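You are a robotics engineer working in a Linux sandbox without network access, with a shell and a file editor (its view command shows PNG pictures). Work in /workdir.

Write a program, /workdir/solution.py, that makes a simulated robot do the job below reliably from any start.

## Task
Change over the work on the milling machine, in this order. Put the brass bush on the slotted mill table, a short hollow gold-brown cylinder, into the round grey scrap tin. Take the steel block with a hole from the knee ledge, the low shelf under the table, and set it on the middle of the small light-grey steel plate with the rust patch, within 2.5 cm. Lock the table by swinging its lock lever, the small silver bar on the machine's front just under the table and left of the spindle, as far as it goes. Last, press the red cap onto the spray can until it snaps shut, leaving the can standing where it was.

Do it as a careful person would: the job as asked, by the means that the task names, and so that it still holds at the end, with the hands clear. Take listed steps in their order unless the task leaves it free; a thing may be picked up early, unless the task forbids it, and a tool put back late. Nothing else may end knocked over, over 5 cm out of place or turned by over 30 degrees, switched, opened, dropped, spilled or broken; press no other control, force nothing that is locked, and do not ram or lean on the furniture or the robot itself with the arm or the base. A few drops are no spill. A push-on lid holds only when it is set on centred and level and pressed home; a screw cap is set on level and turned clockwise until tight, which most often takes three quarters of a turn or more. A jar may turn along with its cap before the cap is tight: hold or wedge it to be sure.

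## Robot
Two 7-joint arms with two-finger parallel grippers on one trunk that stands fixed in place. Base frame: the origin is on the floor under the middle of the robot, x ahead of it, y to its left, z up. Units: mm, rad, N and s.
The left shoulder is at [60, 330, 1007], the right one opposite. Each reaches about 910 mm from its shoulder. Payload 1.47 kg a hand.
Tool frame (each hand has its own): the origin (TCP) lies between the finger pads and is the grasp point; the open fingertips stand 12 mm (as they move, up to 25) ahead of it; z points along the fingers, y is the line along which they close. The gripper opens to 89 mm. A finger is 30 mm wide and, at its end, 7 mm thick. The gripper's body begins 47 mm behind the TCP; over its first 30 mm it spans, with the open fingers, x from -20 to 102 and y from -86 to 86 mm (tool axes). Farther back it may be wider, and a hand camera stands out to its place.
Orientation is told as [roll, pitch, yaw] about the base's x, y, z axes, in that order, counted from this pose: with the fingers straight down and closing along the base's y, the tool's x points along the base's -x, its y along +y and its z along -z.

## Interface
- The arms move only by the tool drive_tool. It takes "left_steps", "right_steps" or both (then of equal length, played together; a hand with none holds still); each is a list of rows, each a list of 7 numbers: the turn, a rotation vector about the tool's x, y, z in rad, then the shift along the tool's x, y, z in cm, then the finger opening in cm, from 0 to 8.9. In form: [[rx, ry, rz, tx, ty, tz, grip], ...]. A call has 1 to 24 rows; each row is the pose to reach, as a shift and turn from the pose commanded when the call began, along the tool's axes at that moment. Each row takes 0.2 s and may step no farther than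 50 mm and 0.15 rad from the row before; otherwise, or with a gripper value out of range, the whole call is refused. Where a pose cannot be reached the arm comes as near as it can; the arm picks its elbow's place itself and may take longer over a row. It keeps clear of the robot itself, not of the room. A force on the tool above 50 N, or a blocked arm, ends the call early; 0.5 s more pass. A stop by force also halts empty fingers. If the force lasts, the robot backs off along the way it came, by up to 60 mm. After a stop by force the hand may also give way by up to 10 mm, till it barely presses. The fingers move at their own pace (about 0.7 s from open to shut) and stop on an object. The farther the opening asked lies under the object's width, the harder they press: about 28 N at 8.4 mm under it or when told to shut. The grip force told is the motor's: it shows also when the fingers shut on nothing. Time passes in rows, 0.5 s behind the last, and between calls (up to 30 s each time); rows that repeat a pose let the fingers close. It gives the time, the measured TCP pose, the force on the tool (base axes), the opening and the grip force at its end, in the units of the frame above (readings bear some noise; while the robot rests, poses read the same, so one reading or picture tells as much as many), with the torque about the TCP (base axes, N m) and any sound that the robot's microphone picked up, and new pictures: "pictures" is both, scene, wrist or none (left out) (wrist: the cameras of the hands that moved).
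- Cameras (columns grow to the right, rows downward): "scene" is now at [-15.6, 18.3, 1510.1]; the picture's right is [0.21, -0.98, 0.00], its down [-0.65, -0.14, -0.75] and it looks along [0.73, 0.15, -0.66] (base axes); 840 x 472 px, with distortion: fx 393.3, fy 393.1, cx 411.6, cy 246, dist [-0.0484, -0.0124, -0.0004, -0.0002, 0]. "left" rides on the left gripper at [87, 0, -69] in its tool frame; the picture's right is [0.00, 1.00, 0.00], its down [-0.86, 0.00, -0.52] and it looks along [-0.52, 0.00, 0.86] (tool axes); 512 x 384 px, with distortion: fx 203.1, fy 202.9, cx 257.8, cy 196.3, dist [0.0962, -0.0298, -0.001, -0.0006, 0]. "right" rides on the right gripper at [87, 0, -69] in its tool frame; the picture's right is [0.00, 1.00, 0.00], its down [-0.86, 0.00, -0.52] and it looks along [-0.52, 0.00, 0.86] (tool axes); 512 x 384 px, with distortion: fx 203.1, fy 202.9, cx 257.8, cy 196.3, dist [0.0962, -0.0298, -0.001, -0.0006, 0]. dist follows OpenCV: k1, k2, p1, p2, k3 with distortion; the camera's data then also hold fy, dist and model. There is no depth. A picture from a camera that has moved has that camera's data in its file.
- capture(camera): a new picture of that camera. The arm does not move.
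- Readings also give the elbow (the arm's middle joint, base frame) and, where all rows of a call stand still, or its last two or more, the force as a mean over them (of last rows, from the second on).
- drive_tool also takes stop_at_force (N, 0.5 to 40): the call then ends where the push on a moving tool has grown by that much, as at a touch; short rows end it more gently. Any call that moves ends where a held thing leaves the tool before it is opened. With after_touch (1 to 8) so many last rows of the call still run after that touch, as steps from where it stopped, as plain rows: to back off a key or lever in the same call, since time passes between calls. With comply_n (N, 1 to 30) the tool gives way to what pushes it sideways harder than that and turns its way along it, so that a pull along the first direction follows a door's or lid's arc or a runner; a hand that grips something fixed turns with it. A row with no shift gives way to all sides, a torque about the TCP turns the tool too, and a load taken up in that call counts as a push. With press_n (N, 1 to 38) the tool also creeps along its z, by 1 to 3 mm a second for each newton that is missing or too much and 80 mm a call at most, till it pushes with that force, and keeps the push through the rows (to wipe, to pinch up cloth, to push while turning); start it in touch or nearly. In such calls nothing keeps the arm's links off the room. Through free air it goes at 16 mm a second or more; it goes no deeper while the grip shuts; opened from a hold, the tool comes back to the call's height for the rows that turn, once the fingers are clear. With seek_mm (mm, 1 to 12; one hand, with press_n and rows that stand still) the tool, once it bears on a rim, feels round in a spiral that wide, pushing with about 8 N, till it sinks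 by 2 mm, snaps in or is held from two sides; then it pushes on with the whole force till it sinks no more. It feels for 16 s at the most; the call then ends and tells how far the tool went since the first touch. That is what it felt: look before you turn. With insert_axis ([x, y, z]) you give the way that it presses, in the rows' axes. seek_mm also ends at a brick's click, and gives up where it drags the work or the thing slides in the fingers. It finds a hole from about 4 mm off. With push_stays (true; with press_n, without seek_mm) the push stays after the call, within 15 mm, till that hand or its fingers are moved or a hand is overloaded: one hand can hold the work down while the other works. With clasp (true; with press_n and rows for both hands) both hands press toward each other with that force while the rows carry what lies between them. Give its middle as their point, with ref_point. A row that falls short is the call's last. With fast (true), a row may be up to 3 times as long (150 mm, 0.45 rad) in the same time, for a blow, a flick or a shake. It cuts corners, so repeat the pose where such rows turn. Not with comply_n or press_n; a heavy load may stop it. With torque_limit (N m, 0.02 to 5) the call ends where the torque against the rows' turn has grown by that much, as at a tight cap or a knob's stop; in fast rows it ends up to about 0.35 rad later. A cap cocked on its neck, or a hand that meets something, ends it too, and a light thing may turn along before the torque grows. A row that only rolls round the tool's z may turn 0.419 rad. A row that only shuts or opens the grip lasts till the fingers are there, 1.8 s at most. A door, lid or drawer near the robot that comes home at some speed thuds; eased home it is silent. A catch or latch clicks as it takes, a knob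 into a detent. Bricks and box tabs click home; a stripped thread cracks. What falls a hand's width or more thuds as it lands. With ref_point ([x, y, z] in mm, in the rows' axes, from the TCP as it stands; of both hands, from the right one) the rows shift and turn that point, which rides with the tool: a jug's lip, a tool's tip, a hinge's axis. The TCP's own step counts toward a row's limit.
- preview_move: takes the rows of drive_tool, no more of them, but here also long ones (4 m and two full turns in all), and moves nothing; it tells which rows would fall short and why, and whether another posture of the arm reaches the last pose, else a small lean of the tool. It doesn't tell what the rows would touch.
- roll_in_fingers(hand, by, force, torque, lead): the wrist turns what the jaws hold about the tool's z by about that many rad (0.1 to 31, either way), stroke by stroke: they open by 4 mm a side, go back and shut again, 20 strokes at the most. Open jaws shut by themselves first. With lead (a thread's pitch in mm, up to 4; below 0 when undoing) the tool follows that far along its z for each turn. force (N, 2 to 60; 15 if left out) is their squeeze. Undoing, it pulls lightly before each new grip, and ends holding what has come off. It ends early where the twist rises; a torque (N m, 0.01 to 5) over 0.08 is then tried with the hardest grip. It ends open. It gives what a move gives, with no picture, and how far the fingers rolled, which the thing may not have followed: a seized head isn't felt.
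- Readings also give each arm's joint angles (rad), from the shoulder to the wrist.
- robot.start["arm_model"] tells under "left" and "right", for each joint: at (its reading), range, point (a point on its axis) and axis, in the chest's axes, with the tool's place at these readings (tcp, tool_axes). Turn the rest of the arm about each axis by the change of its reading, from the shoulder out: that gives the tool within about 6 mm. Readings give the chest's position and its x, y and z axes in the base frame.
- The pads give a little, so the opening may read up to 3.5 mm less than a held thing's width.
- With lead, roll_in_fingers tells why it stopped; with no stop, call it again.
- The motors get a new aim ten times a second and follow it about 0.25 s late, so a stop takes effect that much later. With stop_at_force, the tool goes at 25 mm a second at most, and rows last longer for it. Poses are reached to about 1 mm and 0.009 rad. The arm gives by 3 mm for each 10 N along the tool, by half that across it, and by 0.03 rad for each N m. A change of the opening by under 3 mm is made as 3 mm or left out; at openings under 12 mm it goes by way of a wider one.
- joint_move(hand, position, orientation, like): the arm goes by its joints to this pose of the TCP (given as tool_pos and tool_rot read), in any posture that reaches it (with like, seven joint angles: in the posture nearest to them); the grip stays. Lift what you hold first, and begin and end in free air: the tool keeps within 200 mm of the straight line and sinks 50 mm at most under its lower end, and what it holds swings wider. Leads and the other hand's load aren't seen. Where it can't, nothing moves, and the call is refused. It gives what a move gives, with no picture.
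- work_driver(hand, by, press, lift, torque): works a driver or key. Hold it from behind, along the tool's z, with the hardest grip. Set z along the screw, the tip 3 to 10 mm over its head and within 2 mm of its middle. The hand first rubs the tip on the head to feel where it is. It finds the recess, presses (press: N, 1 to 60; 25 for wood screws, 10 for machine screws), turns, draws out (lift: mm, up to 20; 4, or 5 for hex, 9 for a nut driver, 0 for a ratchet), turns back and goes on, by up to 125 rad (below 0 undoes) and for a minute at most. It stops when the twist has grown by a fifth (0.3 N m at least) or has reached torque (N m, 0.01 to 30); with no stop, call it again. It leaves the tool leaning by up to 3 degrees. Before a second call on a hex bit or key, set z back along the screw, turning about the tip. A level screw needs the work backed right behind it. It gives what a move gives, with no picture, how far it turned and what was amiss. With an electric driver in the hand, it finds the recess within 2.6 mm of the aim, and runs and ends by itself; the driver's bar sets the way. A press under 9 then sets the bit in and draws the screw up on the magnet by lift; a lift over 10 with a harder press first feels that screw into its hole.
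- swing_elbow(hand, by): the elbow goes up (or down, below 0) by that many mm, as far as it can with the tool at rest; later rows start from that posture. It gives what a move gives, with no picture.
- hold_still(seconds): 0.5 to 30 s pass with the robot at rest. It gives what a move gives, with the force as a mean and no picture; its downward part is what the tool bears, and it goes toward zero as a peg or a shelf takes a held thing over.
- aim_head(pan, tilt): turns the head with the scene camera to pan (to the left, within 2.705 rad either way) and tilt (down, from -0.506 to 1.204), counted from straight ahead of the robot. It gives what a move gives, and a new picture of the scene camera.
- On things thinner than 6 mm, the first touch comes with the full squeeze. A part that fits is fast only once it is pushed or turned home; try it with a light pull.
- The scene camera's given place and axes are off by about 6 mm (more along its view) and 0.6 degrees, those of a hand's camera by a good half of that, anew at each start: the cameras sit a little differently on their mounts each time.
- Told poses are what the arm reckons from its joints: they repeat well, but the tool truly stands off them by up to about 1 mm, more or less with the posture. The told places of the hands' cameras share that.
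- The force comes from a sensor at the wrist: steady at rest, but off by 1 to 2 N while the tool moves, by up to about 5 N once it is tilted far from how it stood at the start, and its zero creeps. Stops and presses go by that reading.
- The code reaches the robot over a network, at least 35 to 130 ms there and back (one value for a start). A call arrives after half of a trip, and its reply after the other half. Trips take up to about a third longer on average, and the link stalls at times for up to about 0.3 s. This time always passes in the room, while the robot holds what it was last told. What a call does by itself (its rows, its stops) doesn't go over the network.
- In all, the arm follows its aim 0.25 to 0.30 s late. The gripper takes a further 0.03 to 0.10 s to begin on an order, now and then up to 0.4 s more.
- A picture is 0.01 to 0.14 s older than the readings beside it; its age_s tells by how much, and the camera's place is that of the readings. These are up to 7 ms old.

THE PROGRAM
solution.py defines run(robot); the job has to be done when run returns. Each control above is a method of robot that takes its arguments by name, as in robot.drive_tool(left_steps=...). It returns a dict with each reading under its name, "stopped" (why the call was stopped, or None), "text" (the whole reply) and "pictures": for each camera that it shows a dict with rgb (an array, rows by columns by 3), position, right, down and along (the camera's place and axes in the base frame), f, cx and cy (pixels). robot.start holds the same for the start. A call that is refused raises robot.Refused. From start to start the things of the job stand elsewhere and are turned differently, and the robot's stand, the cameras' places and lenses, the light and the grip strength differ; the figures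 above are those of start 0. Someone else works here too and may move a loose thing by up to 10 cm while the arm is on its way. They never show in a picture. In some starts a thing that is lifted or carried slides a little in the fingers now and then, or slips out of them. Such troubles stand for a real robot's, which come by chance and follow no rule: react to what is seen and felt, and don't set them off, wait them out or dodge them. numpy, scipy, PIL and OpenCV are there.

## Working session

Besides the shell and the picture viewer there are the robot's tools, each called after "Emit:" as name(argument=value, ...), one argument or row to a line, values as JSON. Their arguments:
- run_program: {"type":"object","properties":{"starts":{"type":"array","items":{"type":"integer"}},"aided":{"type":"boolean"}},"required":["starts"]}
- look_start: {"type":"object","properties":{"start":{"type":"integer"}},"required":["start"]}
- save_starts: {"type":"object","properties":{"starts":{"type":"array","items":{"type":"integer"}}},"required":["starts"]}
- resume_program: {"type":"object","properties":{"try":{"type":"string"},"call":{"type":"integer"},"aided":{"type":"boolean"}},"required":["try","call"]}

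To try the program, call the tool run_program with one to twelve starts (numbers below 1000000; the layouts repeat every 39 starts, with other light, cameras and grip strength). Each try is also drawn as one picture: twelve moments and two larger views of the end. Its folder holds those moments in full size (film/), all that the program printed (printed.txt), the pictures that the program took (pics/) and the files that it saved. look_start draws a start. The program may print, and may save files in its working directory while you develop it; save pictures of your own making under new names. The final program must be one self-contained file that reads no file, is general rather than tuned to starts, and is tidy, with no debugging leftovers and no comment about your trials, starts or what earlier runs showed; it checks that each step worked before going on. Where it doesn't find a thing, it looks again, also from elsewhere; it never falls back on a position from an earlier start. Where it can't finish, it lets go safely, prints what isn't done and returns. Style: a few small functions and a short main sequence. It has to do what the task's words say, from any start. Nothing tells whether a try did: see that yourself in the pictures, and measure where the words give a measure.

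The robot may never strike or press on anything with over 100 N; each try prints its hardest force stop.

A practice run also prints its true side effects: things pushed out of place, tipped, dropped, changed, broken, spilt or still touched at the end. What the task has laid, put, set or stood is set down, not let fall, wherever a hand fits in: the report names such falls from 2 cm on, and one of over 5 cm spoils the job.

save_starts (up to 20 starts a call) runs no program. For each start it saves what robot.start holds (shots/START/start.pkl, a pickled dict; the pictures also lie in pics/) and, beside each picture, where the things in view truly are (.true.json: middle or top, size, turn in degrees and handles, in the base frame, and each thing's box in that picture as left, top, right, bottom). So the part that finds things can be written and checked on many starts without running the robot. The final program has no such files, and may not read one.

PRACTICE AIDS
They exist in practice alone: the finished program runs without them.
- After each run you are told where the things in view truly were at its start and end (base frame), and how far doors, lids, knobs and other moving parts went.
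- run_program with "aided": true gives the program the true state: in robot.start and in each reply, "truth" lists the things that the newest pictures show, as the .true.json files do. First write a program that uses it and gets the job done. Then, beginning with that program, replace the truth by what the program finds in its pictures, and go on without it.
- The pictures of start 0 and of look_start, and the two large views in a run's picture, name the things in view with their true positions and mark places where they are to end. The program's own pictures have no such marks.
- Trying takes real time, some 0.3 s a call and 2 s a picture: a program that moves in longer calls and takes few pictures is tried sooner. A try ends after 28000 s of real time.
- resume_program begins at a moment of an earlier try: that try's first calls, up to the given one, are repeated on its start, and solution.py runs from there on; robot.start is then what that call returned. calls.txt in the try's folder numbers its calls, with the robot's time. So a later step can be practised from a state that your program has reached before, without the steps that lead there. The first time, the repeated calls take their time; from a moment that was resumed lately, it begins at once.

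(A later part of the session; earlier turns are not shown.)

```bash
cd /workdir && cat mk.sh && wc -l src/*.py && cat src/e_steps.py
```

```text
cat src/a_head.py src/b_geom.py src/d_see.py src/c_hand.py src/d_job.py src/e_steps.py $@ > solution.py
   69 src/a_head.py
  150 src/b_geom.py
  146 src/c_hand.py
   48 src/d_job.py
  246 src/d_see.py
  375 src/e_steps.py
 1034 total


# ---------------------------------------------------------------- carrying

@dataclass
class Errand:
    """How a thing is taken and set down on its target."""
    thing: str
    target: str
    grips: list         # tilt of the hand in degrees and depth under the thing's top, best first
    gape: float         # of the fingers on the way to it
    play: float         # by how much they open beyond its width to let go
    carry: float        # height of the thing's top on the way
    rest: float         # height of its top over the target's when it is down
    overlap: float      # how far the hand reaches down past the target's top
    within: float       # how near the target's middle it has to end
    stand_off: float    # from where the camera sees the target past the thing
    views: tuple        # from where to look for both


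BUSH = Errand("bush", "tin", [(15, 20), (22, 19), (30, 14), (15, 10), (22, 10), (38, 8)], gape=70, play=5,
              carry=1062, rest=-3, overlap=60, within=28, stand_off=25, views=(LEFT, FAR_LEFT, MIDDLE, RIGHT))
BLOCK = Errand("block", "plate", [(tilt, 9) for tilt in (35, 45, 55, 63, 72)], gape=62, play=20, carry=1030,
               rest=36, overlap=0, within=17, stand_off=135, views=(LEFT, LEDGE, LEDGE_RIGHT, FAR_LEFT, MIDDLE))
TIPPED_BLOCK = replace(BLOCK, grips=[(tilt, 14) for tilt in (12, 18, 24, 30)])
CAP = Errand("cap", "can", [(tilt, 14) for tilt in (42, 50, 34, 58)], gape=OPEN, play=23, carry=1162,
             rest=15, overlap=35, within=5, stand_off=95, views=(RIGHT, FAR_RIGHT, MIDDLE, LEFT))


def view_routes(place):
    best = 55 if place[2] > 1000 else 40
    for heading, tilt in itertools.product((0, -0.4, 0.4, -0.8, 0.8), (best, best - 10, best - 20, best + 10)):
        pose = np.array(place, float), aim(heading, math.radians(tilt)), OPEN
        yield 8 * abs(heading) + abs(best - tilt) / 4, [pose]


def scan_from(job, place, names):
    """Which of the things are seen from that place; none if no hand gets there."""
    with contextlib.suppress(Failed):
        hand, _ = begin_best(job.hands, lambda hand: view_routes(place), job.boxes())
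        hand.grip(OPEN)
        return job.scan(hand, names)
    return set()


def is_home(job, errand):
    """Look from one place after another till the thing and its target are both seen; is it on the target's middle?"""
    missing = {errand.thing, errand.target}
    for place in errand.views:
        missing -= scan_from(job, place, missing)
        if not missing:
            x, y, z, _ = job.seen[errand.thing] - job.seen[errand.target]
            return math.hypot(x, y) < errand.within and abs(z - errand.rest) < 20
    raise Failed("did not find the " + " and the ".join(sorted(missing)))


def way_in(place, height):
    """Corners of the way from the porch to a place: across the table, or down past its edge."""
    if place[2] > TABLE_Z:
        return [np.array([PORCH_X, place[1], height]), np.array([place[0], place[1], height]), place]
    return [np.array([PORCH_X, SHAFT_Y, height]), np.array([PORCH_X, SHAFT_Y, place[2]]), place]


def level(direction):
    return direction - UP * direction[2]


def put_routes(job, hand, errand, axes, hold):
    """Routes (look, above, down, clear) that keep the thing level; hold is its top's middle in the tool frame."""
    goal, width = job.seen[errand.target][:3] + UP * errand.rest, job.kinds[errand.thing].width
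    for off in (0, -0.5, 0.5):
        turn = aim(hand.bearing(goal) + off, math.acos(-axes[2, 2]))
        down = goal - turn @ hold
        above = down + UP * (errand.carry - goal[2])
        look = above - errand.stand_off * about_z(hand.bearing(goal) + off)[:, 0]
        clear = down + UP * max(60, CLEAR_Z - down[2])
        yield 4 * abs(off), [(look, turn, width), (above, turn, width),
                             (down, turn, width + errand.play), (clear, turn, width + errand.play)]


def grasp_headings(hand, spot, period):
    """(Price, heading) near the hand's bearing, square to a thing's sides or so nearly that it will follow."""
    bearing = hand.bearing(spot)
    if not period:
        return [(4 * abs(off), bearing + off) for off in np.arange(-5, 6) * 0.3]
    squares = wrap(spot[3] - bearing, math.pi / 2) + np.array([-1, 0, 1]) * math.pi / 2
    return [(4 * abs(off + skew) + 40 * abs(skew), bearing + off + skew)
            for off in squares for skew in (0, -0.2, 0.2) if abs(off + skew) < 1.7]


def room_for(box, place, axes, opening):
    """The gap between a box and the hand in a pose."""
    balls = hand_balls(opening)
    return room_to([box], place + balls[None, :, :3] @ axes.T, balls[:, 3])[0]


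def hover_over(grasp, axes, opening):
    """From where the hand looks before it grasps; lower and farther back where the lever is in the way."""
    places = (grasp + up * UP - back * level(axes[:, 2]) for up, back in ((58, 35), (36, 60)))
    return max(places, key=lambda place: min(room_for(LEVER_BOX, place, axes, opening), 16))


def fetch_routes(job, hand, errand):
    """Routes from the porch to the hover (third pose), the grasp, up to carrying height and on to the target."""
    spot, kind = job.seen[errand.thing], job.kinds[errand.thing]
    headings = grasp_headings(hand, spot, kind.period)
    if errand is TIPPED_BLOCK:  # along its bore, if that lies level
        headings = [(price, heading) for price, heading in headings if abs(wrap(heading - spot[3], kind.period)) < 0.3]
    for (rank, (tilt, depth)), (price, heading) in itertools.product(enumerate(errand.grips), headings):
        axes = aim(heading, math.radians(tilt))
        hold = depth * axes[2] + [0, 0, tips_ahead(kind.width) - 13]
        grasp = spot[:3] - axes @ hold
        height = grasp[2] + errand.carry - spot[2]
        route = [(place, axes, errand.gape)
                 for place in way_in(hover_over(grasp, axes, errand.gape), height + 25) + [grasp]]
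        route += [(place, axes, kind.width) for place in way_in(grasp + 18 * UP, height)[::-1]]
        if spot[2] > TABLE_Z:
            route[-1] = route[-2]
        price += max(8 - room_for(job.box(errand.target), *route[3]), 0) ** 2
        price += 0.2 * max(12 - min(room_for(LEVER_BOX, *pose) for pose in route[2:5]), 0) ** 2
        for extra, rest in put_routes(job, hand, errand, axes, hold):
            yield 1.5 * rank + price + extra, route + rest


def approach(job, errand):
    """Bring a hand just above the thing and look at it afresh from there; gives the hand and its route on."""
    hand, route = begin_best(job.hands, lambda hand: fetch_routes(job, hand, errand), job.boxes(errand))
    hand.grip(errand.gape)
    hand.follow(route[1:3])
    for _ in range(ATTEMPTS):
        moved = job.look(hand, errand.thing)
        route = best_from_here(hand, [(price, route[2:]) for price, route in fetch_routes(job, hand, errand)],
                               job.boxes(errand))
        hand.follow(route[:1])
        if moved < 12:
            break
    return hand, route


def take(job, hand, route, errand):
    """Grasp the thing and lift it."""
    job.touched.add(errand.thing)
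    hand.follow(route[1:2], stop_at_force=8)
    width = hand.grip(0)
    if not 0.7 < width / job.kinds[errand.thing].width < 1.2:
        hand.grip(errand.gape)
        raise Failed(f"the fingers shut to {width:.0f} mm, not on the {errand.thing}")
    hand.trail = []
    hand.follow(route[2:5])


def hold_of(hand, errand):
    """Where the middle of the held thing's top is, in the tool frame."""
    kind = hand.job.kinds[errand.thing]
    pose, fit = find_held(hand.view(), kind, hand)
    if not hand.holding or fit < kind.least / 2:
        raise Failed(f"the {errand.thing} is not in the fingers as it was taken")
    return (pose[:3] - hand.place) @ hand.axes


def lower(job, hand, errand):
    """Carry the held thing over its target, looking at both afresh, and lower it till it bears."""
    hold = hold_of(hand, errand)
    for _ in range(ATTEMPTS):
        route = best_from_here(hand, list(put_routes(job, hand, errand, hand.axes, hold)), job.boxes(errand))
        hand.follow(route[:1])
        if job.look(hand, errand.target) < 12:
            break
    axes, goal = route[0][1], job.seen[errand.target][:3] + UP * errand.rest
    down = goal - axes @ hold_of(hand, errand)
    hand.move(down + UP * (errand.carry - goal[2]), axes)
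    touched = hand.line(down - 30 * UP, axes, step=5, stop_at_force=3)
    if not touched or not hand.holding or hand.place[2] > down[2] + 16:
        raise Failed(f"the {errand.thing} did not come to rest on the {errand.target}")


def withdraw(hand):
    """Rise above the things on the table; from under it, come out to the porch first."""
    place = hand.place
    if place[2] < CLEAR_Z:
        corners = way_in(place, CLEAR_Z)
        for corner in corners[1:2] if place[2] > TABLE_Z else corners[1::-1]:
            hand.move(corner)


def recover(hand):
    """After a mishap: set what is still held back where it came from, and get clear."""
    if hand.holding and hand.trail:
        (place, axes), *back = hand.trail
        for pose in back[::-1]:
            hand.line(*pose)
        hand.line(place - 8 * UP, axes, step=5, stop_at_force=4)
    if hand.holding:
        hand.grip(min(hand.read("gripper_width") + 20, OPEN))
    if hand.place[2] < LEDGE_Z + 35:
        hand.line(hover_over(hand.place, hand.axes, hand.opening), stop_at_force=8)
    withdraw(hand)


def press_shut(job, hand):
    """Press the held cap down bit by bit till it is heard to snap; then ease off."""
    for _ in range(12):
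        if "snap" in job.heard or hand.force[2] > 32 or hand.line(hand.place - 4 * UP, step=2):
            break
    if "snap" not in job.heard:
        raise Failed("the cap did not snap shut")
    hand.line(hand.place + UP * 0.7 * hand.force[2], step=4)


def bring(job, errand):
    """Take the thing to its target, leave it there, and see that it stays."""
    hand, route = approach(job, errand)
    take(job, hand, route, errand)
    lower(job, hand, errand)
    if errand is CAP:
        press_shut(job, hand)
    hand.grip(min(job.kinds[errand.thing].width + errand.play, OPEN))
    hand.line(hand.place + 60 * UP, step=15)
    job.seen[errand.thing] = job.seen[errand.target] + [0, 0, errand.rest, 0]
    withdraw(hand)
    if not is_home(job, errand):
        raise Failed(f"the {errand.thing} is off the middle of the {errand.target}")


def tip_routes(job, hand, middle):
    """Routes (high, low, down) that stand the held block on an edge, leaning well toward the hand."""
    goal = job.seen["plate"][:3] + 26 * UP
    for off in (0, -0.3, 0.3):
        axes = aim(hand.bearing(goal) + off, math.radians(86))
        yield 4 * abs(off), [(goal - axes @ middle + height * UP, axes, BLOCK.gape) for height in (100, 20, 0)]


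def tip_over(job, hand):
    """Let the held block settle on the plate with its next face up."""
    middle = hold_of(hand, BLOCK) - 20 * hand.axes[2]
    withdraw(hand)
    _, (high, low, down) = begin_best([hand], lambda hand: tip_routes(job, hand, middle), job.boxes(BLOCK))
    hand.follow([low], stop_at_force=8)
    if not hand.line(down[0] - 20 * UP, step=5, stop_at_force=3) or not hand.holding:
        raise Failed("the block did not come to rest on the plate")
    hand.grip(BLOCK.gape)
    hand.follow([high])


def stand_up(job):
    """Tip the block over on the plate, in case it has tumbled, till its top is up."""
    for _ in range(ATTEMPTS):
        hand, route = approach(job, TIPPED_BLOCK)
        if top_is_up(hand.view(), job.seen["block"]):
            return withdraw(hand)
        take(job, hand, route, TIPPED_BLOCK)
        tip_over(job, hand)
        if not is_home(job, BLOCK):
            bring(job, BLOCK)
    raise Failed("the block does not stand upright")


# ---------------------------------------------------------------- the steps

def find_work(job):
    """Find the machine in the hands' pictures, from higher up if need be, and the tall things on its table."""
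    for _ in range(ATTEMPTS):
        frame, fit = find_machine([hand.view() for hand in job.hands])
        if fit > 0.25:
            job.frame = frame
            return scan_from(job, RIGHT, set())
        for hand in job.hands:
            hand.line(hand.place + [-10, 0, 20])
    raise Failed("did not find the milling machine")


def scrap_bush(job):
    if not is_home(job, BUSH):
        bring(job, BUSH)


def set_block(job):
    mishap = "block" in job.touched
    if not is_home(job, BLOCK):
        bring(job, BLOCK)
    if mishap:
        stand_up(job)


def cap_can(job):
    if not (is_home(job, CAP) and "snap" in job.heard):
        job.heard = ""
        bring(job, CAP)


def see_lever(hand):
    """The lever's pivot and angle."""
    for view in hand.views():
        pose, fit = find_lever(view)
        if fit > 0.55:
            return pose[:3], pose[3]
    raise Failed("did not find the lever")


def lever_strokes(pivot, axes):
    """TCP places for two strokes of the shut fingers: down on the bar while it goes lightly, then,
    for leverage where it gets stiff, with their side against its very end."""
    def stroke(angles, reach, finger):
        return [pivot + Rotation.from_rotvec([angle, 0, 0]).apply([-14, -reach, 4.5]) - axes @ finger
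                for angle in angles]
    return stroke(np.linspace(-0.2, 0.88, 7), 50, [-15, -7, 13]), stroke((0.8, LEVER_TRAVEL), 61, [-1, -9, 13])


def lever_routes(pivot):
    for heading, tilt in itertools.product((0, -0.3, 0.3), (74, 66)):
        axes = aim(heading, math.radians(tilt))
        light, stiff = lever_strokes(pivot, axes)
        places = way_in(light[0] - [75, 0, 0], 1060) + light[::3] + stiff
        yield 10 * abs(heading) + (74 - tilt) / 4, [(place, axes, 0) for place in places]


def push_home(hand, way, firm, most):
    """Push harder bit by bit, straight along way, till a firm push gains no more ground; then ease off."""
    free = hand.force
    for _ in range(45):
        before, push = hand.place, free - hand.force
        stopped = hand.line(before + 3.3 * way - 0.3 * (push - (push @ way) * way))
        push = free - hand.force
        if stopped or push @ way > most or (push @ way > firm and (hand.place - before) @ way < 0.2):
            break
    hand.line(hand.place - 0.6 * push)


def lock_table(job):
    """Swing the lever round till it gives no more, and see that it stands at its stop."""
    hand, route = begin_best(job.hands, lambda hand: lever_routes(LEVER_PIVOT), job.boxes())
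    hand.grip(0)
    hand.follow(route[1:3])
    axes = route[0][1]
    light, stiff = lever_strokes(see_lever(hand)[0], axes)
    hand.move(light[0], axes, stop_at_force=8)
    beside = stiff[0] - [0, 12, 0]
    for place in [*light[1:], beside + 14 * UP, beside]:
        hand.line(place, axes)
    push_home(hand, np.array([0, 0.92, -0.39]), firm=33, most=43)
    hand.line(beside, axes)
    hand.move(route[2][0] - 20 * UP, axes)
    if see_lever(hand)[1] < LEVER_TRAVEL - 0.07:
        raise Failed("the lever is short of its stop")
    withdraw(hand)


def attempt(job, step):
    """Try a step a few times, starting from a fresh look each time; tells whether it worked."""
    for _ in range(ATTEMPTS):
        try:
            step(job)
            return True
        except (Failed, job.robot.Refused) as trouble:
            print(f"{step.__name__}: {trouble}")
        for hand in job.hands:
            with contextlib.suppress(Failed, job.robot.Refused):
                recover(hand)
    return False


def park(job):
    for hand in job.hands:
        hand.park()


def run(robot):
    steps = [(scrap_bush, "bush into the tin"), (set_block, "block onto the plate"),
             (lock_table, "lock the table"), (cap_can, "cap onto the can")]
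    job = Job(robot)
    if attempt(job, find_work):
        while steps and attempt(job, steps[0][0]):
            steps.pop(0)
        attempt(job, park)
    print("Not done: " + "; ".join(words for _, words in steps) if steps else "All done.")
```

```bash
cd /workdir && cat src/d_job.py
```

```text
class Job:
    """The robot's last readings, the machine's frame, and where and which way up each thing was last seen."""

    def __init__(self, robot):
        self.robot, self.reply, self.frame = robot, robot.start, Frame()
        self.seen, self.kinds, self.touched, self.heard = {}, dict(KINDS), set(), ""
        self.hands = [Hand(self, name) for name in ("left", "right")]

    def box(self, name, cut=0):
        x, y, top, _ = self.seen[name]
        return x, x, y, y, top - self.kinds[name].height, top - cut, self.kinds[name].width / 2

    def boxes(self, errand=None):
        """What is in the way; on an errand not its thing, nor the part of its target that the hand works at."""
        cuts = {errand.thing: math.inf, errand.target: errand.overlap} if errand else {}
        return MACHINE + [self.box(name, cuts.get(name, 0)) for name in self.seen
                          if cuts.get(name, 0) < KINDS[name].height]

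    def spot(self, view, name):
        """Note where the view shows the thing, if it does; half the fit will do where it was last seen."""
        sightings, tumbled = [], TUMBLED.get(name, []) if name in self.touched else []
        for kind in [KINDS[name], *tumbled]:
            pose, fit = find(view, kind)
            stayed = name in self.seen and fit > 0 and np.linalg.norm((pose - self.seen[name])[:3]) < 12
            if fit > kind.least / (2 if stayed else 1):
                sightings.append((fit / kind.least, pose, kind))
        if sightings:
            _, self.seen[name], self.kinds[name] = max(sightings, key=lambda sighting: sighting[0])
        return bool(sightings)

    def scan(self, hand, names):
        """Which of the things, and of the bulky ones not seen so far, the hand's camera shows."""
        view = hand.view()
        found = {name for name in names | {"tin", "plate", "can", "cap"} - set(self.seen) if self.spot(view, name)}
        if "cap" in found and self.seen["cap"][2] > TABLE_Z + KINDS["can"].height:
            self.seen["can"] = self.seen["cap"] - [0, 0, CAP.rest, 0]
            found.add("can")
        return found

    def look(self, hand, name):
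        """See the thing afresh from close by; gives how far it is from where it was last seen."""
        before = self.seen[name]
        for view in hand.views():
            if self.spot(view, name):
                return np.linalg.norm((self.seen[name] - before)[:3])
        raise Failed(f"the {name} is not where it was")
```

```bash
cd /workdir && cat src/a_head.py src/b_geom.py
```

```text
"""Change over the work on the milling machine: bush into the tin, block onto the plate, lock the table, cap the can.

Places are in the machine's frame, which is found in the first pictures: origin on the floor under the spindle,
x into the machine, y to its left, z up, in mm. A thing's place is (x, y, height of its top, turn).
"""
import contextlib
import itertools
import math
from dataclasses import dataclass, replace
from functools import cached_property

import cv2
import numpy as np
from scipy.spatial.transform import Rotation
from scipy.stats import gmean

UP = np.array([0.0, 0.0, 1.0])
TOOL_AT_ZERO = np.diag([-1.0, 1.0, -1.0])
OPEN = 89.0
ATTEMPTS = 5

# The machine's build.
TABLE_Z, LEDGE_Z = 940.0, 728.0
CLEAR_Z = 1070.0  # above the low things on the table
PORCH_X = -240.0  # free space in front of the table
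SHAFT_Y = 124.0  # where the hand goes up and down there, so that what it lifts stays over a bare part of the ledge
LEVER_PIVOT = np.array([-155.0, 145.0, 815.0])
LEVER_TRAVEL = math.radians(70)
LEVER_BOX = (-165, -152, 86, 148, 809, 825, 7)  # round the open lever

# Where a hand goes to look over the table and the ledge.
LEFT, MIDDLE, RIGHT = (PORCH_X, 260, 1150), (PORCH_X, 30, 1150), (PORCH_X, -220, 1200)
FAR_LEFT, FAR_RIGHT = (PORCH_X, 380, 1120), (PORCH_X, -320, 1230)
LEDGE, LEDGE_RIGHT = (PORCH_X, SHAFT_Y, 960), (PORCH_X - 30, 30, 900)

# What the arms keep clear of, as boxes with rounded corners: x from, to, y from, to, z from, to, radius.
MACHINE = [
    (-177, 120, -445, 490, 882, 940, 0),        # table
    (-130, 80, -530, -460, 770, 985, 0),        # handwheels
    (-130, 80, 505, 600, 770, 985, 0),
    (-140, 120, -275, 266, 740, 882, 0),        # saddle
    (-195, -140, -212, -192, 790, 845, 0),      # saddle lock lever
    (-277, 120, -168, 164, 0, 728, 0),          # knee
    (-390, -277, -90, 90, 0, 690, 0),           # its handwheel
    (-260, -195, -140, 0, 728, 762, 0),         # air gun
    (-110, 60, -72, 95, 940, 965, 0),           # fixture, its clamps and studs
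    (-10, 45, -160, 165, 940, 995, 0),
    (15, 15, 124, 124, 940, 1045, 12),
    (15, 15, -112, -112, 940, 1045, 12),
    (0, 0, 0, 0, 1025, 1090, 18),               # cutter and spindle
    (0, 0, 0, 0, 1085, 1400, 78),
    (-174, 400, -120, 100, 1380, 2100, 0),      # head
    (190, 500, -120, 120, 0, 2100, 0),          # column
    (-100, -15, -160, -70, 1310, 1400, 0),      # quill lock lever
    (25, 25, -240, -120, 1403, 1477, 37),       # feed lever
    (-70, 25, -340, -260, 1440, 1560, 10),
    (-290, -70, -510, -330, 1520, 1750, 10),
    (-105, -105, 175, 175, 1405, 1650, 80),     # lamp
    (-1600, -235, -1400, -520, 0, 1000, 0),     # bench and what stands on it
]
# The robot's own platform and mast, its shoulders, and its arms when they are parked, in the base frame.
TRUNK = [(-150, 175, -440, 440, 0, 745, 0), (-60, -60, 0, 0, 0, 1650, 50)]
SHOULDERS = [(60, 60, 330, 330, 0, 1085, 80), (60, 60, -330, -330, 0, 1085, 80)]
PARKED = {"left": [(20, 60, 240, 330, 1085, 1400, 70), (60, 220, 330, 720, 1120, 1400, 70)],
          "right": [(20, 60, -330, -240, 1085, 1400, 70), (60, 220, -720, -330, 1120, 1400, 70)]}


class Failed(Exception):
    """A step, or one attempt at it, did not work."""


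# ---------------------------------------------------------------- geometry

def about_z(angle):
    return Rotation.from_rotvec(UP * angle).as_matrix()


def wrap(angle, period):
    return (angle + period / 2) % period - period / 2


def aim(heading, tilt):
    """Tool axes with the fingers leaning forward by tilt along heading, and the camera on top."""
    return Rotation.from_euler("ZYZ", [heading, math.pi - tilt, math.pi]).as_matrix()


def tips_ahead(opening):
    """How far the fingertips, which swing on links, stand ahead of the TCP."""
    return math.sqrt(55 ** 2 - (opening / 2 - 9) ** 2) - 30


def hand_balls(opening):
    """Balls (x, y, z, radius) in the tool frame that cover the hand; the fingers count as thin."""
    half, tip = opening / 2, tips_ahead(opening)
    balls = [(92, 0, -78, 27), (60, 0, -105, 14), (0, 0, -140, 44), (0, 0, -190, 46), (0, 0, -245, 54)]
    for side in (1, -1):
        balls += [(x, side * (half + 4), tip - back, 0) for x in (-9, 9) for back in (6, 32)]
        balls += [(0, side * (half + 24), tip - 62, 18), (0, side * (half / 2 + 46), -65, 18),
                  (0, side * 22, -68, 22), (0, side * 14, -100, 36)]
    return np.array(balls, float)


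def room_to(boxes, centres, radii):
    """The smallest gap between boxes and each set of balls."""
    boxes = np.array(boxes, float)
    at = centres[:, :, None, :]
    out = np.maximum(np.maximum(boxes[:, 0:6:2] - at, at - boxes[:, 1:6:2]), 0)
    level = np.maximum(np.hypot(out[..., 0], out[..., 1]) - boxes[:, 6], 0)
    gap = np.hypot(level, out[..., 2])
    return (np.where(gap > 0, gap, -5).min(2) - radii).min(1)


class Arm:
    """Kinematics of one arm in the machine's frame, for many postures at once."""

    def __init__(self, start, name, frame):
        model, chest = start["arm_model"][name], np.array(start["chest position"])
        self.frame = frame
        self.rest = np.array(model["at"])
        self.points = frame.point(np.array(model["point"]) + chest)
        self.axes = np.array(model["axis"]) @ frame.axes
        self.tcp = frame.point(np.array(model["tcp"]) + chest)
        self.tool = frame.axes.T @ np.array(model["tool_axes"]).T
        self.low, self.high = np.array(model["range"]).T
        self.low[3] = 0.42  # the elbow is straight here
        self.shoulder = self.points[0]
        self.body = TRUNK + PARKED["right" if name == "left" else "left"]

    def forward(self, joints):
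        turn, shift = np.tile(np.eye(3), (len(joints), 1, 1)), np.zeros((len(joints), 3))
        points, axes = [], []
        for point, axis, angle in zip(self.points, self.axes, (joints - self.rest).T):
            points.append(turn @ point + shift)
            axes.append(turn @ axis)
            turn = turn @ Rotation.from_rotvec(np.outer(angle, axis)).as_matrix()
            shift = points[-1] - turn @ point
        return turn @ self.tcp + shift, turn @ self.tool, np.stack(points, 1), np.stack(axes, 1)

    def inverse(self, joints, places, turns, rounds):
        """Least-motion steps toward the poses, as the robot takes them; also the miss in mm."""
        for left in range(rounds, -1, -1):
            tcp, tool, points, axes = self.forward(joints)
            miss = np.hstack([(places - tcp) / 300, Rotation.from_matrix(turns @ tool.transpose(0, 2, 1)).as_rotvec()])
            if not left:
                return joints, 300 * np.linalg.norm(miss, axis=1)
            slope = np.concatenate([np.cross(axes, tcp[:, None] - points) / 300, axes], 2)
            pull = np.linalg.solve(slope.transpose(0, 2, 1) @ slope + 1e-3 * np.eye(6), miss[..., None])
            step = (slope @ pull)[..., 0]
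            joints = np.clip(joints + step / np.maximum(1, abs(step).max(1, keepdims=True) / 0.3), self.low, self.high)

    def elbow_up(self, places, turns, lean):
        """Postures for the poses with the elbow up, leaning sideways by about lean."""
        wrist = places - 247 * turns[:, :, 2] - self.shoulder
        joints = np.tile([0, -0.2, 0, 1.9, 0, 0.8, 0.0], (len(places), 1))
        joints[:, 0] = (np.arctan2(wrist[:, 1], wrist[:, 0]) + self.frame.yaw + lean) * self.axes[0, 2]
        joints[:, 2] = -lean * self.axes[0, 2]
        return self.inverse(joints, places, turns, 25)[0]

    def posture(self, heading, lean, elbow, wrist):
        return np.array([(heading + self.frame.yaw) * self.axes[0, 2], lean, 0, elbow, 0, wrist, 0])

    def way(self, start, goal, boxes, variant=0):
        """Postures from start to goal in short hops: direct if there is room, else with the hand drawn in."""
        hands = self.forward(np.array([start, goal]))[0] - self.shoulder
        first, last = (self.posture(math.atan2(y, x), -0.75, 2.15, 1.8) for x, y, _ in hands)
        plain = np.array([[start, one, two, goal] for one in (start, first, last) for two in (first, last, goal)])
        varied = np.tile(plain, (8, 1, 1))
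        varied[:, 1:3] += np.random.default_rng(variant).normal(0, 0.2, (len(varied), 2, 7))
        ways = np.clip(varied if variant else np.vstack([plain, varied]), self.low, self.high)
        passed = np.linspace(ways[:, :-1], ways[:, 1:], 11, axis=2)[:, :, 1:]
        rooms = self.room(passed.reshape(-1, 7), OPEN, boxes).reshape(len(ways), -1)
        lengths = np.linalg.norm(np.diff(ways, axis=1), axis=2)
        price = (np.repeat(lengths, 10, 1) * (1 + (np.maximum(55 - rooms, 0) / 15) ** 3)).sum(1)
        price[-len(varied):] *= 1.3
        if rooms[price.argmin()].min() < 3:
            return None
        hops = [np.linspace(a, b, 2 + int(abs(b - a)[:6].max()))[1:]
                for a, b in itertools.pairwise(ways[price.argmin()]) if abs(b - a).max() > 0.01]
        return np.vstack(hops or [goal])

    def room(self, joints, opening, boxes):
        """The smallest gap between each posture and the boxes or the rest of the robot."""
        tcp, tool, points, _ = self.forward(joints)
        balls = hand_balls(opening)
        hand = np.concatenate([tcp[:, None] + balls[:, :3] @ tool.transpose(0, 2, 1), points[:, 5:6]], 1)
        radii = np.append(balls[:, 3], 62)
        links = np.stack([points[:, 3] + share * (points[:, 5] - points[:, 3]) for share in (0, 0.3, 0.65)], 1)
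        return np.min([room_to(boxes, hand, radii), room_to(boxes, links, 72),
                       room_to(self.body + SHOULDERS, self.frame.to_base(hand), radii),
                       room_to(self.body, self.frame.to_base(links), 72)], 0)

    def trace(self, joints, routes, boxes):
        """Follow routes of (place, axes, opening); gives the least room (mm) and joint slack (rad) on each."""
        room, slack = np.full(len(joints), np.inf), np.full(len(joints), np.inf)
        for leg in zip(*routes):
            places, turns, openings = (np.array(part) for part in zip(*leg))
            tcp, tool, _, _ = self.forward(joints)
            swing = Rotation.from_matrix(turns @ tool.transpose(0, 2, 1)).as_rotvec()
            count = 1 + int(max(np.linalg.norm(places - tcp, axis=1).max() / 40, abs(swing).max() / 0.2))
            for share in np.arange(1, count + 1) / count:
                joints, miss = self.inverse(joints, tcp + share * (places - tcp),
                                            Rotation.from_rotvec(share * swing).as_matrix() @ tool, 3)
                room = np.minimum(room, self.room(joints, openings[0], boxes))
                free = np.minimum(joints - self.low, self.high - joints).min(1)
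                slack = np.minimum(slack, np.where(miss < 2, free, -1))
        return room, slack


class Frame:
    """Where the machine stands in the base frame."""

    def __init__(self, x=0.0, y=0.0, yaw=0.0):
        self.origin, self.yaw, self.axes = np.array([x, y, 0.0]), yaw, about_z(yaw)

    def point(self, in_base):
        return (in_base - self.origin) @ self.axes

    def to_base(self, point):
        return point @ self.axes.T + self.origin
```

```bash
cd /workdir && cat src/d_see.py src/c_hand.py
```

```text
# ---------------------------------------------------------------- seeing

class View:
    """A picture made ready for matching: undistorted, with its brightness, tints and edge directions."""

    def __init__(self, picture, frame, eye_error=0, cast=0):
        lens = np.array([[picture["f"], 0, picture["cx"]], [0, picture["fy"], picture["cy"]], [0, 0, 1]])
        twice = np.diag([2, 2, 1]) @ lens
        height, width, _ = picture["rgb"].shape
        maps = cv2.initUndistortRectifyMap(lens, np.array(picture["dist"]), None, twice, (2 * width, 2 * height), 5)
        rgb = cv2.remap(np.float32(picture["rgb"]), *maps, cv2.INTER_LINEAR, borderValue=[np.nan] * 3)
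        logs = np.log(cv2.GaussianBlur(rgb, (9, 9), 1.4) + 8)
        slope = cv2.Sobel(logs, -1, 1, 0) + 1j * cv2.Sobel(logs, -1, 0, 1)
        busy = cv2.GaussianBlur(np.nan_to_num(abs(slope) ** 2).sum(2), (0, 0), 5)
        edge = np.nan_to_num(slope ** 2).sum(2) / (busy + 0.02)
        self.edge = edge * (1 / (abs(edge) + 0.7))  # its phase is twice the direction across the edge
        self.light = logs.mean(2)
        self.tint = logs[..., 0] - logs[..., 1] + 1j * (logs[..., 1] - logs[..., 2]) - cast
        self.eye = frame.point(np.array(picture["position"])) + eye_error
        self.matrix = np.float32(twice @ np.array([picture[axis] for axis in ("right", "down", "along")]) @ frame.axes)

    def pixels(self, points):
        """Column + i row of each point."""
        u, v, depth = np.moveaxis(np.float32(points - self.eye) @ self.matrix.T, -1, 0)
        return (u + 1j * v) / np.maximum(depth, 1e-3)

    def read(self, layer, pixels):
        """The layer's values there, and NaN outside the picture."""
        rows, columns = np.rint(pixels.imag), np.rint(pixels.real)
        inside = (rows >= 0) & (rows < layer.shape[0]) & (columns >= 0) & (columns < layer.shape[1])
        return np.where(inside, layer[np.int32(rows * inside), np.int32(columns * inside)], np.nan)

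    def edge_fit(self, strokes):
        """How well edges in the picture run along each set of short strokes, from -1 to 1."""
        ends = self.pixels(strokes)
        along = ends[..., 1] - ends[..., 0] + 1e-6
        fit = -(self.read(self.edge, ends.mean(-1)) * along.conj() / along).real
        return np.nan_to_num(fit).mean(-1)

    def contrast_fit(self, pairs):
        """How well the first points of each set of pairs are lighter than the second, from -1 to 1."""
        light = self.read(self.light, self.pixels(pairs))
        return np.nan_to_num(np.tanh(1.5 * (light[..., 0] - light[..., 1]))).mean(-1)

    def tint_fit(self, points, tint):
        """How well each set of points shows a tint (redness, its spread, yellowness, its spread), from 0 to 1."""
        seen = self.read(self.tint, self.pixels(points))
        off = ((seen.real - tint[0]) / tint[1]) ** 2 + ((seen.imag - tint[2]) / tint[3]) ** 2
        return np.nan_to_num(1 / (1 + off ** 2)).mean(-1)


def strokes(*corners, count):
    """Short strokes, as pairs of points, along the straight lines through the corners."""
    points = np.vstack([np.linspace(a, b, count + 1)[:-1] for a, b in itertools.pairwise(corners)] + [corners[-1]])
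    return np.stack([points[:-1], points[1:]], 1)


def ring(radius, depth, count=24, arc=math.pi):
    """Strokes round a level circle under a thing's top; an arc is the part that faces the camera."""
    return strokes(*[(radius * math.cos(a), radius * math.sin(a), -depth) for a in np.linspace(-arc, arc, count + 1)],
                   count=1)


def mirrored(line, axis):
    return np.vstack([line, line * np.where(np.arange(3) == axis, -1, 1)])


def sides(half_x, half_y, count):
    """The two pairs of opposite sides of a rectangle."""
    return [mirrored(strokes((-half_x, half_y, 0), (half_x, half_y, 0), count=count), 1),
            mirrored(strokes((half_x, -half_y, 0), (half_x, half_y, 0), count=count), 0)]


@dataclass
class Kind:
    """What a thing looks like, from the middle of its top."""
    width: float
    height: float
    period: float   # of its symmetry; 0 if it is round
    least: float    # fit that counts as a sighting
    grounds: list   # x from, to, y from, to and z of what it may stand on
    lines: list     # sets of strokes, each of which has to show as edges
    faces: list     # (strokes, tint) that have to show; the first does not depend on the turn
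    barrel: float = 0  # the radius of a round thing that lies on its side

    def placed(self, view, poses, points):
        """The points for each pose; a round thing is turned about its axis to face the camera."""
        centres = poses[:, :3] - UP * self.barrel
        x, y, z = (view.eye - centres).T
        turn = poses[:, 3] if self.period else np.arctan2(y, x)
        roll = np.arctan2(x * np.cos(turn) + y * np.sin(turn), z) * bool(self.barrel)
        axes = np.float32(Rotation.from_euler("zy", np.stack([-turn, -roll], 1)).as_matrix())
        placed = np.float32(points.reshape(-1, 3) + UP * self.barrel) @ axes + np.float32(centres[:, None])
        return placed.reshape(len(poses), *points.shape)

    def tint_fits(self, view, poses):
        return (view.tint_fit(self.placed(view, poses, points[:, 0]), tint) for points, tint in self.faces)

    def fit(self, view, poses):
        edges = [view.edge_fit(self.placed(view, poses, line)) for line in self.lines]
        return gmean(np.maximum(edges, 0.01)) * gmean(np.array(list(self.tint_fits(view, poses))) + 0.05)


BRASS, RUST, RED = (0.23, 0.11, 0.52, 0.28), (0.26, 0.2, 0.2, 0.18), (1, 0.5, 0.11, 0.2)
STEEL, OLIVE, CREAM = (-0.01, 0.07, -0.04, 0.08), (0.014, 0.045, 0.148, 0.045), (0.04, 0.07, 0.09, 0.09)
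ON_TABLE, ON_PLATE, ON_CAN = ((-170, 110, -400, 450, z) for z in (TABLE_Z, TABLE_Z + 16, TABLE_Z + 130))
ON_LEDGE = (-277, -150, -168, 164, LEDGE_Z)
KINDS = {
    "cap": Kind(66, 46, 0, 0.18, [ON_TABLE, ON_CAN], [np.vstack([ring(31, 3, 32), ring(33, 46, 12, 1.3)])],
                [(np.vstack([ring(27, 1, 8), ring(32, 15, 6, 1.2), ring(32, 38, 6, 1.2)]), RED)]),
    "can": Kind(66, 161, 0, 0.14, [ON_TABLE],
                [np.vstack([ring(8, 2, 10), ring(13, 10, 8), ring(16, 12, 8), ring(32, 34, 32),
                            mirrored(strokes((4, 32, -40), (4, 32, -150), count=8), 1)])],
                [(np.vstack([ring(3, 0, 4), ring(22, 24, 8)]), CREAM), (ring(32.5, 155, 8, 0.9), RED)]),
    "bush": Kind(42, 45, 0, 0.28, [ON_TABLE, ON_PLATE], [ring(21, 2), ring(13.8, 1)], [(ring(17, 0, 12), BRASS)]),
    "tin": Kind(86, 60, 0, 0.34, [ON_TABLE], [ring(42, 0, 48)],
                [(np.vstack([ring(37, 0, 16), ring(38, 25, 12)]), OLIVE)]),
    "plate": Kind(140, 16, math.pi, 0.32, [ON_TABLE], sides(70, 50, 12),
                  [(np.vstack([ring(12, 0, 3), ring(24, 0, 12) * [1.5, 1, 1]]), RUST),
                   (np.vstack(sides(65, 45, 6)), STEEL)]),
    "block": Kind(42, 36, math.pi / 2, 0.37, [ON_LEDGE, ON_TABLE, ON_PLATE], [*sides(20, 20, 8), ring(5.8, 2, 16)],
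                  [(ring(16, 0, 12), STEEL)]),
}
# How a thing may lie after it has slipped from the fingers: upside down, or on its side.
TUMBLED = {"bush": [
    Kind(42, 45, 0, 0.3, [ON_TABLE, ON_PLATE], [np.vstack([ring(21, 0), ring(21, 44, 6, 1.2)])],
         [(np.vstack([ring(17, 0, 10), ring(7, 0, 4)]), BRASS)]),
    Kind(45, 42, math.pi, 0.3, [ON_TABLE, ON_PLATE],
         [mirrored(strokes((21, -20, -21), (21, 20, -21), count=12), 0),
          mirrored(ring(21, 0, 12, 1.4)[..., [1, 2, 0]] + (0, 22, -21), 1)], [(ring(16, 3, 12), BRASS)], barrel=21),
], "block": [
    Kind(42, 42, math.pi, 0.37, [ON_LEDGE, (-170, -20, 100, 450, TABLE_Z + 16)],
         [side for pair in sides(18, 21, 8) for side in np.split(pair, 2)], [(ring(13, 0, 12), STEEL)]),
]}


def grid(*axes):
    return np.stack(np.meshgrid(*axes), -1).reshape(-1, len(axes))


def best_pose(fit, poses, steps):
    """The best fitting pose and its fit: the best of the given poses are improved in ever finer steps."""
    nudges = np.unique(grid(*[(-step, 0, step) for step in steps]), axis=0)
    for share, keep in ((0.6, 60), (0.4, 20), (0.25, 6), (0.15, 3), (0.1, 1), (0, 1)):
        fits = np.concatenate([fit(part) for part in np.array_split(poses, 1 + len(poses) // 4000)])
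        poses = (poses[np.argsort(-fits)[:keep], None] + share * nudges).reshape(-1, len(steps))
    return poses[0], fits.max()


def find(view, kind):
    """Where in the picture's reach the thing stands best, and how well it fits there."""
    spots = np.vstack([grid(np.arange(x0, x1, 3), np.arange(y0, y1, 3), z + kind.height, 0)
                       for x0, x1, y0, y1, z in kind.grounds])
    spots = spots[(np.linalg.norm(spots[:, :3] - view.eye, axis=1) < 480) & (spots[:, 2] < view.eye[2] - 50)]
    spots = spots[next(kind.tint_fits(view, spots)) > 0.25] if len(spots) else spots
    if not len(spots):
        return None, 0
    poses = spots[:, None] + np.outer(np.arange(0, kind.period or 0.1, 0.175), [0, 0, 0, 1])
    return best_pose(lambda poses: kind.fit(view, poses), poses.reshape(-1, 4), (3, 3, 0, 0.15 * bool(kind.period)))


def find_held(view, kind, hand):
    """Where the top of the thing is between the fingers, which may squash a round one, and how well it fits there."""
    places = hand.place + grid(np.arange(-24, 25, 2), 0, np.arange(-18, 35, 2)) @ hand.axes.T
    turns = math.atan2(hand.axes[0, 1], -hand.axes[1, 1]) + np.arange(0, kind.period or 0.1, math.pi / 2)
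    poses = np.vstack([np.insert(places, 3, turn, axis=1) for turn in turns])
    if not kind.period:
        squash = [1, min(1, hand.read("gripper_width") / kind.width), 1]
        kind = replace(kind, period=math.pi, lines=[line * squash for line in kind.lines])
    return best_pose(lambda poses: kind.fit(view, poses), poses, (2, 2, 2, 0))


def top_is_up(view, pose):
    """Whether the block's upper face is speckled, as only its top is, with chips."""
    rings = np.array([ring(radius, 0, 36)[:, 0] for radius in range(10, 16)])
    light = view.read(view.light, view.pixels(pose[:3] + rings))
    return np.nanstd(np.diff(light, 2)) > 0.11


def calibrate(view, hand):
    """By how a hand's camera shows the open grey fingers: how far it sits off its told place, and its colour cast."""
    outline = mirrored(np.vstack([
        strokes((15, 52.7, -25), (15, 51.3, 9), count=12), strokes((15, 45, 11), (15, 51.3, 11), count=4),
        strokes((11, 44.5, 11), (-11, 44.5, 11), count=6), strokes((-15, 44.5, 7), (-15, 44.5, -23), count=10),
        ring(3.8, 0, 12)[..., ::-1] + (17, 52.6, -35.4)]), 1)
    error, _ = best_pose(lambda errors: view.edge_fit((outline - errors[:, None, None]) @ hand.axes.T + hand.place),
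                         grid(*[np.arange(-14.0, 15)] * 3), (1, 1, 1))
    grey = mirrored(grid(15, np.arange(47, 51), np.arange(-22, 5)), 1)
    return error, np.nanmean(view.read(view.tint, view.pixels((grey - error) @ hand.axes.T + hand.place)))


def border(start, end, lighter, count):
    """Pairs of points, the lighter one first, on both sides of a straight border."""
    across = np.multiply.outer([[1, -1], [0.4, -0.4]], lighter)
    return (np.linspace(start, end, count)[:, None, None] + across).reshape(-1, 2, 3)


MACHINE_MARKS = np.vstack([
    border((-162.5, -370, TABLE_Z), (-162.5, 400, TABLE_Z), (-7, 0, 0), 16),    # the table's front rim and gutter
    border((-181, -420, TABLE_Z), (-181, 460, TABLE_Z), (7, 0, 0), 10),
    *[border((x + side, -360, TABLE_Z), (x + side, 390, TABLE_Z), (side, 0, 0), 6)  # its slots
      for x in (-152.5, -95, -30, 33) for side in (6.5, -6.5)],
    *[border((-140, y, TABLE_Z), (80, y, TABLE_Z), (0, side, 0), 6)             # the pockets at its ends
      for y, side in ((452, 16), (403, -16), (-378, 12))],
    border((-180, 120, LEDGE_Z), (-150, 120, LEDGE_Z), (0, -16, 0), 4),         # the cover of the knee's ways
    border((-180, -146, LEDGE_Z), (-150, -146, LEDGE_Z), (0, 16, 0), 4),
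    border((-161, 135, 815), (-161, 135, 815), (0, -9, 0), 3),                  # the ends of the lock lever
    border((-169, 81, 815), (-169, 81, 815), (0, 9, 0), 3),
])


def find_machine(views):
    """The machine's frame and its fit, from views in the base frame: the robot's stand is sought across the slots,
    then along them."""
    def fit(stands):
        axes = np.float32(Rotation.from_rotvec(np.outer(-stands[:, 3], UP)).as_matrix())
        marks = np.float32(MACHINE_MARKS.reshape(-1, 3) - stands[:, None, :3]) @ axes
        return np.mean([view.contrast_fit(marks.reshape(len(stands), -1, 2, 3)) for view in views], 0)

    stand, quality = np.zeros(4), 0
    for _ in range(2):
        across = grid(np.arange(-1000, -500, 4), stand[1], 0, np.arange(-1.3, 1.3, 0.015))
        stand, _ = best_pose(fit, across, (4, 0, 0, 0.015))
        along = stand + grid(np.arange(-70, 71, 4), np.arange(-300, 300, 6), 0, 0)
        stand, quality = best_pose(fit, along, (4, 8, 0, 0.01))
    return Frame(*-(about_z(stand[3]) @ stand[:3])[:2], stand[3]), quality


BAR_ENDS = np.array([(-1, -5, 1.5), (-14, -62, 2)])  # from the lever's pivot, while it is open
BAR_MARKS = np.vstack([border((-46, side, 0), (-3, side, 0), (0, -0.7 * side, 0), 8) for side in (4.5, -4.5)]
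                      + [border((0, -2, 0), (0, 2, 0), (-3.5, 0, 0), 5)])  # along and across the bar, from its tip


def find_lever(view):
    """The lever's pivot and angle, and how well its bright bar fits there."""
    def fit(poses):
        turn = Rotation.from_rotvec(np.outer(poses[:, 3], [1, 0, 0]))
        root, tip = (poses[:, :3] + turn.apply(end) for end in BAR_ENDS)
        axes = np.stack([tip - root, np.cross(tip - root, tip - view.eye), tip], 1)
        axes /= np.linalg.norm(axes, axis=2, keepdims=True)
        return view.contrast_fit(BAR_MARKS @ axes[:, None] + tip[:, None, None])

    poses = grid(np.arange(-14, 15, 2), np.arange(-18, 19, 2), 0, np.arange(-0.1, 1.4, 0.05)) + [*LEVER_PIVOT, 0]
    return best_pose(fit, poses, (2, 2, 0, 0.05))


# ---------------------------------------------------------------- moving

class Hand:
    """One arm with its gripper and camera, commanded in the machine's frame."""

    def __init__(self, job, name):
        self.job, self.robot, self.name = job, job.robot, name
        self.opening, self.parked, self.trail = OPEN, False, []
        self.eye_error, self.cast = calibrate(View(self.robot.start["pictures"][name], job.frame), self)

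    @cached_property
    def arm(self):
        return Arm(self.robot.start, self.name, self.job.frame)

    def view(self):
        picture = self.robot.capture(camera=self.name)["pictures"][self.name]
        return View(picture, self.job.frame, self.axes @ self.eye_error, self.cast)

    def views(self):
        """A view from here, then others from farther back."""
        yield self.view()
        for _ in range(2):
            self.move(self.place - [35, 0, 0])
            yield self.view()

    def read(self, what):
        return np.array(self.job.reply[f"{self.name}_{what}"])

    @property
    def place(self):
        return self.job.frame.point(self.read("tool_pos"))

    @property
    def axes(self):
        return self.job.frame.axes.T @ Rotation.from_euler("xyz", self.read("tool_rot")).as_matrix() @ TOOL_AT_ZERO

    @property
    def force(self):
        return self.read("ft_force") @ self.job.frame.axes

    @property
    def holding(self):
        return self.opening == 0 and self.read("gripper_width") > 20

    def bearing(self, place):
        return math.atan2(*(place[:2] - self.arm.shoulder[:2])[::-1])

    def drive(self, poses, **limits):
        """One call through the poses; gives why it stopped early, or None."""
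        place, axes = self.place, self.axes
        rows = [[*Rotation.from_matrix(axes.T @ turn).as_rotvec().tolist(), *((to - place) @ axes / 10).tolist(),
                 self.opening / 10] for to, turn in poses]
        self.job.reply = self.robot.drive_tool(**{self.name + "_steps": rows}, **limits)
        self.job.heard += "".join(line for line in self.job.reply["text"].splitlines() if line.startswith("heard"))
        return self.job.reply["stopped"]

    def line(self, place, axes=None, step=30.0, **limits):
        """Go straight, easing in and out; gives why it stopped early, or None."""
        start, turn = self.place, self.axes
        self.trail.append((start, turn))
        swing = Rotation.from_matrix(turn.T @ (turn if axes is None else axes)).as_rotvec()
        count = math.ceil(1.57 * max(np.linalg.norm(place - start) / step, np.linalg.norm(swing) / 0.13, 0.1))
        poses = [(start + share * (place - start), turn @ Rotation.from_rotvec(share * swing).as_matrix())
                 for share in (1 - np.cos(np.arange(1, count + 1) / count * math.pi)) / 2]
        for first in range(0, count, 24):
            stopped = self.drive(poses[first:first + 24], **limits)
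            if stopped:
                return stopped
        return None

    def move(self, place, axes=None, **how):
        stopped = self.line(place, axes, **how)
        if stopped or np.linalg.norm(self.place - place) > 6:
            raise Failed(f"the {self.name} hand did not get through ({stopped or 'out of reach'})")

    def follow(self, route, **how):
        for place, axes, _ in route:
            self.move(place, axes, **how)

    def hop(self, joints):
        frame, (place, axes, _, _) = self.job.frame, self.arm.forward(joints[None])
        angles = Rotation.from_matrix(frame.axes @ axes[0] @ TOOL_AT_ZERO).as_euler("xyz")
        self.job.reply = self.robot.joint_move(hand=self.name, position=frame.to_base(place[0]).tolist(),
                                               orientation=angles.tolist(), like=joints.tolist())
        if self.job.reply["stopped"]:
            raise Failed(f"the {self.name} arm was stopped ({self.job.reply['stopped']})")

    def swing(self, goal):
        """Go by the joints into a posture, by another way if the robot refuses one; tells whether there was a way."""
        for variant in range(4):
            way = self.arm.way(self.read("joint angles"), goal, self.job.boxes(), variant)
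            if way is not None:
                with contextlib.suppress(self.robot.Refused):
                    for joints in way:
                        self.hop(joints)
                    return True
        return False

    def park(self):
        """Turn the arm out to its own side, clear of the work and of the other arm."""
        posture = self.arm.posture(1.25 if self.name == "left" else -1.25, -0.35, 1.9, 1.65)
        self.parked = self.parked or self.swing(posture)
        if not self.parked:
            raise Failed(f"no free way to park the {self.name} arm")

    def grip(self, opening):
        self.opening = opening
        self.drive([(self.place, self.axes)] * 4)
        return float(self.read("gripper_width"))


def costs(hand, options, joints, boxes):
    """The price of each (preference, route): low with room to spare and slack in the joints, endless if blocked."""
    room, slack = hand.arm.trace(joints, [route for _, route in options], boxes)
    price = np.array([preference for preference, _ in options])
    price = price + 0.1 * np.maximum(20 - room, 0) ** 2 + 150 * np.maximum(0.45 - slack, 0) ** 2
    return np.where((room > 1) & (slack > 0.03), price, np.inf)


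def best_from_here(hand, options, boxes):
    """The best of the routes for a hand that goes on from its present posture."""
    price = costs(hand, options, np.tile(hand.read("joint angles"), (len(options), 1)), boxes)
    if np.isinf(price.min()):
        raise Failed("no free way on from here")
    return options[price.argmin()][1]


def begin_best(hands, options_for, boxes):
    """Choose a hand, a posture and a route; park the other hand and bring this one to the route's start."""
    choices = []
    for hand in hands:
        options, leans = zip(*itertools.product(options_for(hand), (-0.7, 0, 0.7)))
        places, turns, _ = (np.array(part) for part in zip(*[route[0] for _, route in options]))
        joints = hand.arm.elbow_up(places, turns, np.array(leans))
        price = costs(hand, options, joints, boxes) + 2 * np.abs(leans) + abs(joints[:, 4]) + 1.5 * hand.parked
        choices += [(price[i], hand, options[i][1], joints[i]) for i in np.argsort(price)[:3] if np.isfinite(price[i])]
    for _, hand, route, joints in sorted(choices, key=lambda choice: choice[0]):
        for other in hands:
            if other is not hand:
                other.park()
        hand.parked = False
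        if hand.swing(joints):
            return hand, route
    raise Failed("neither hand has a free way there")
```

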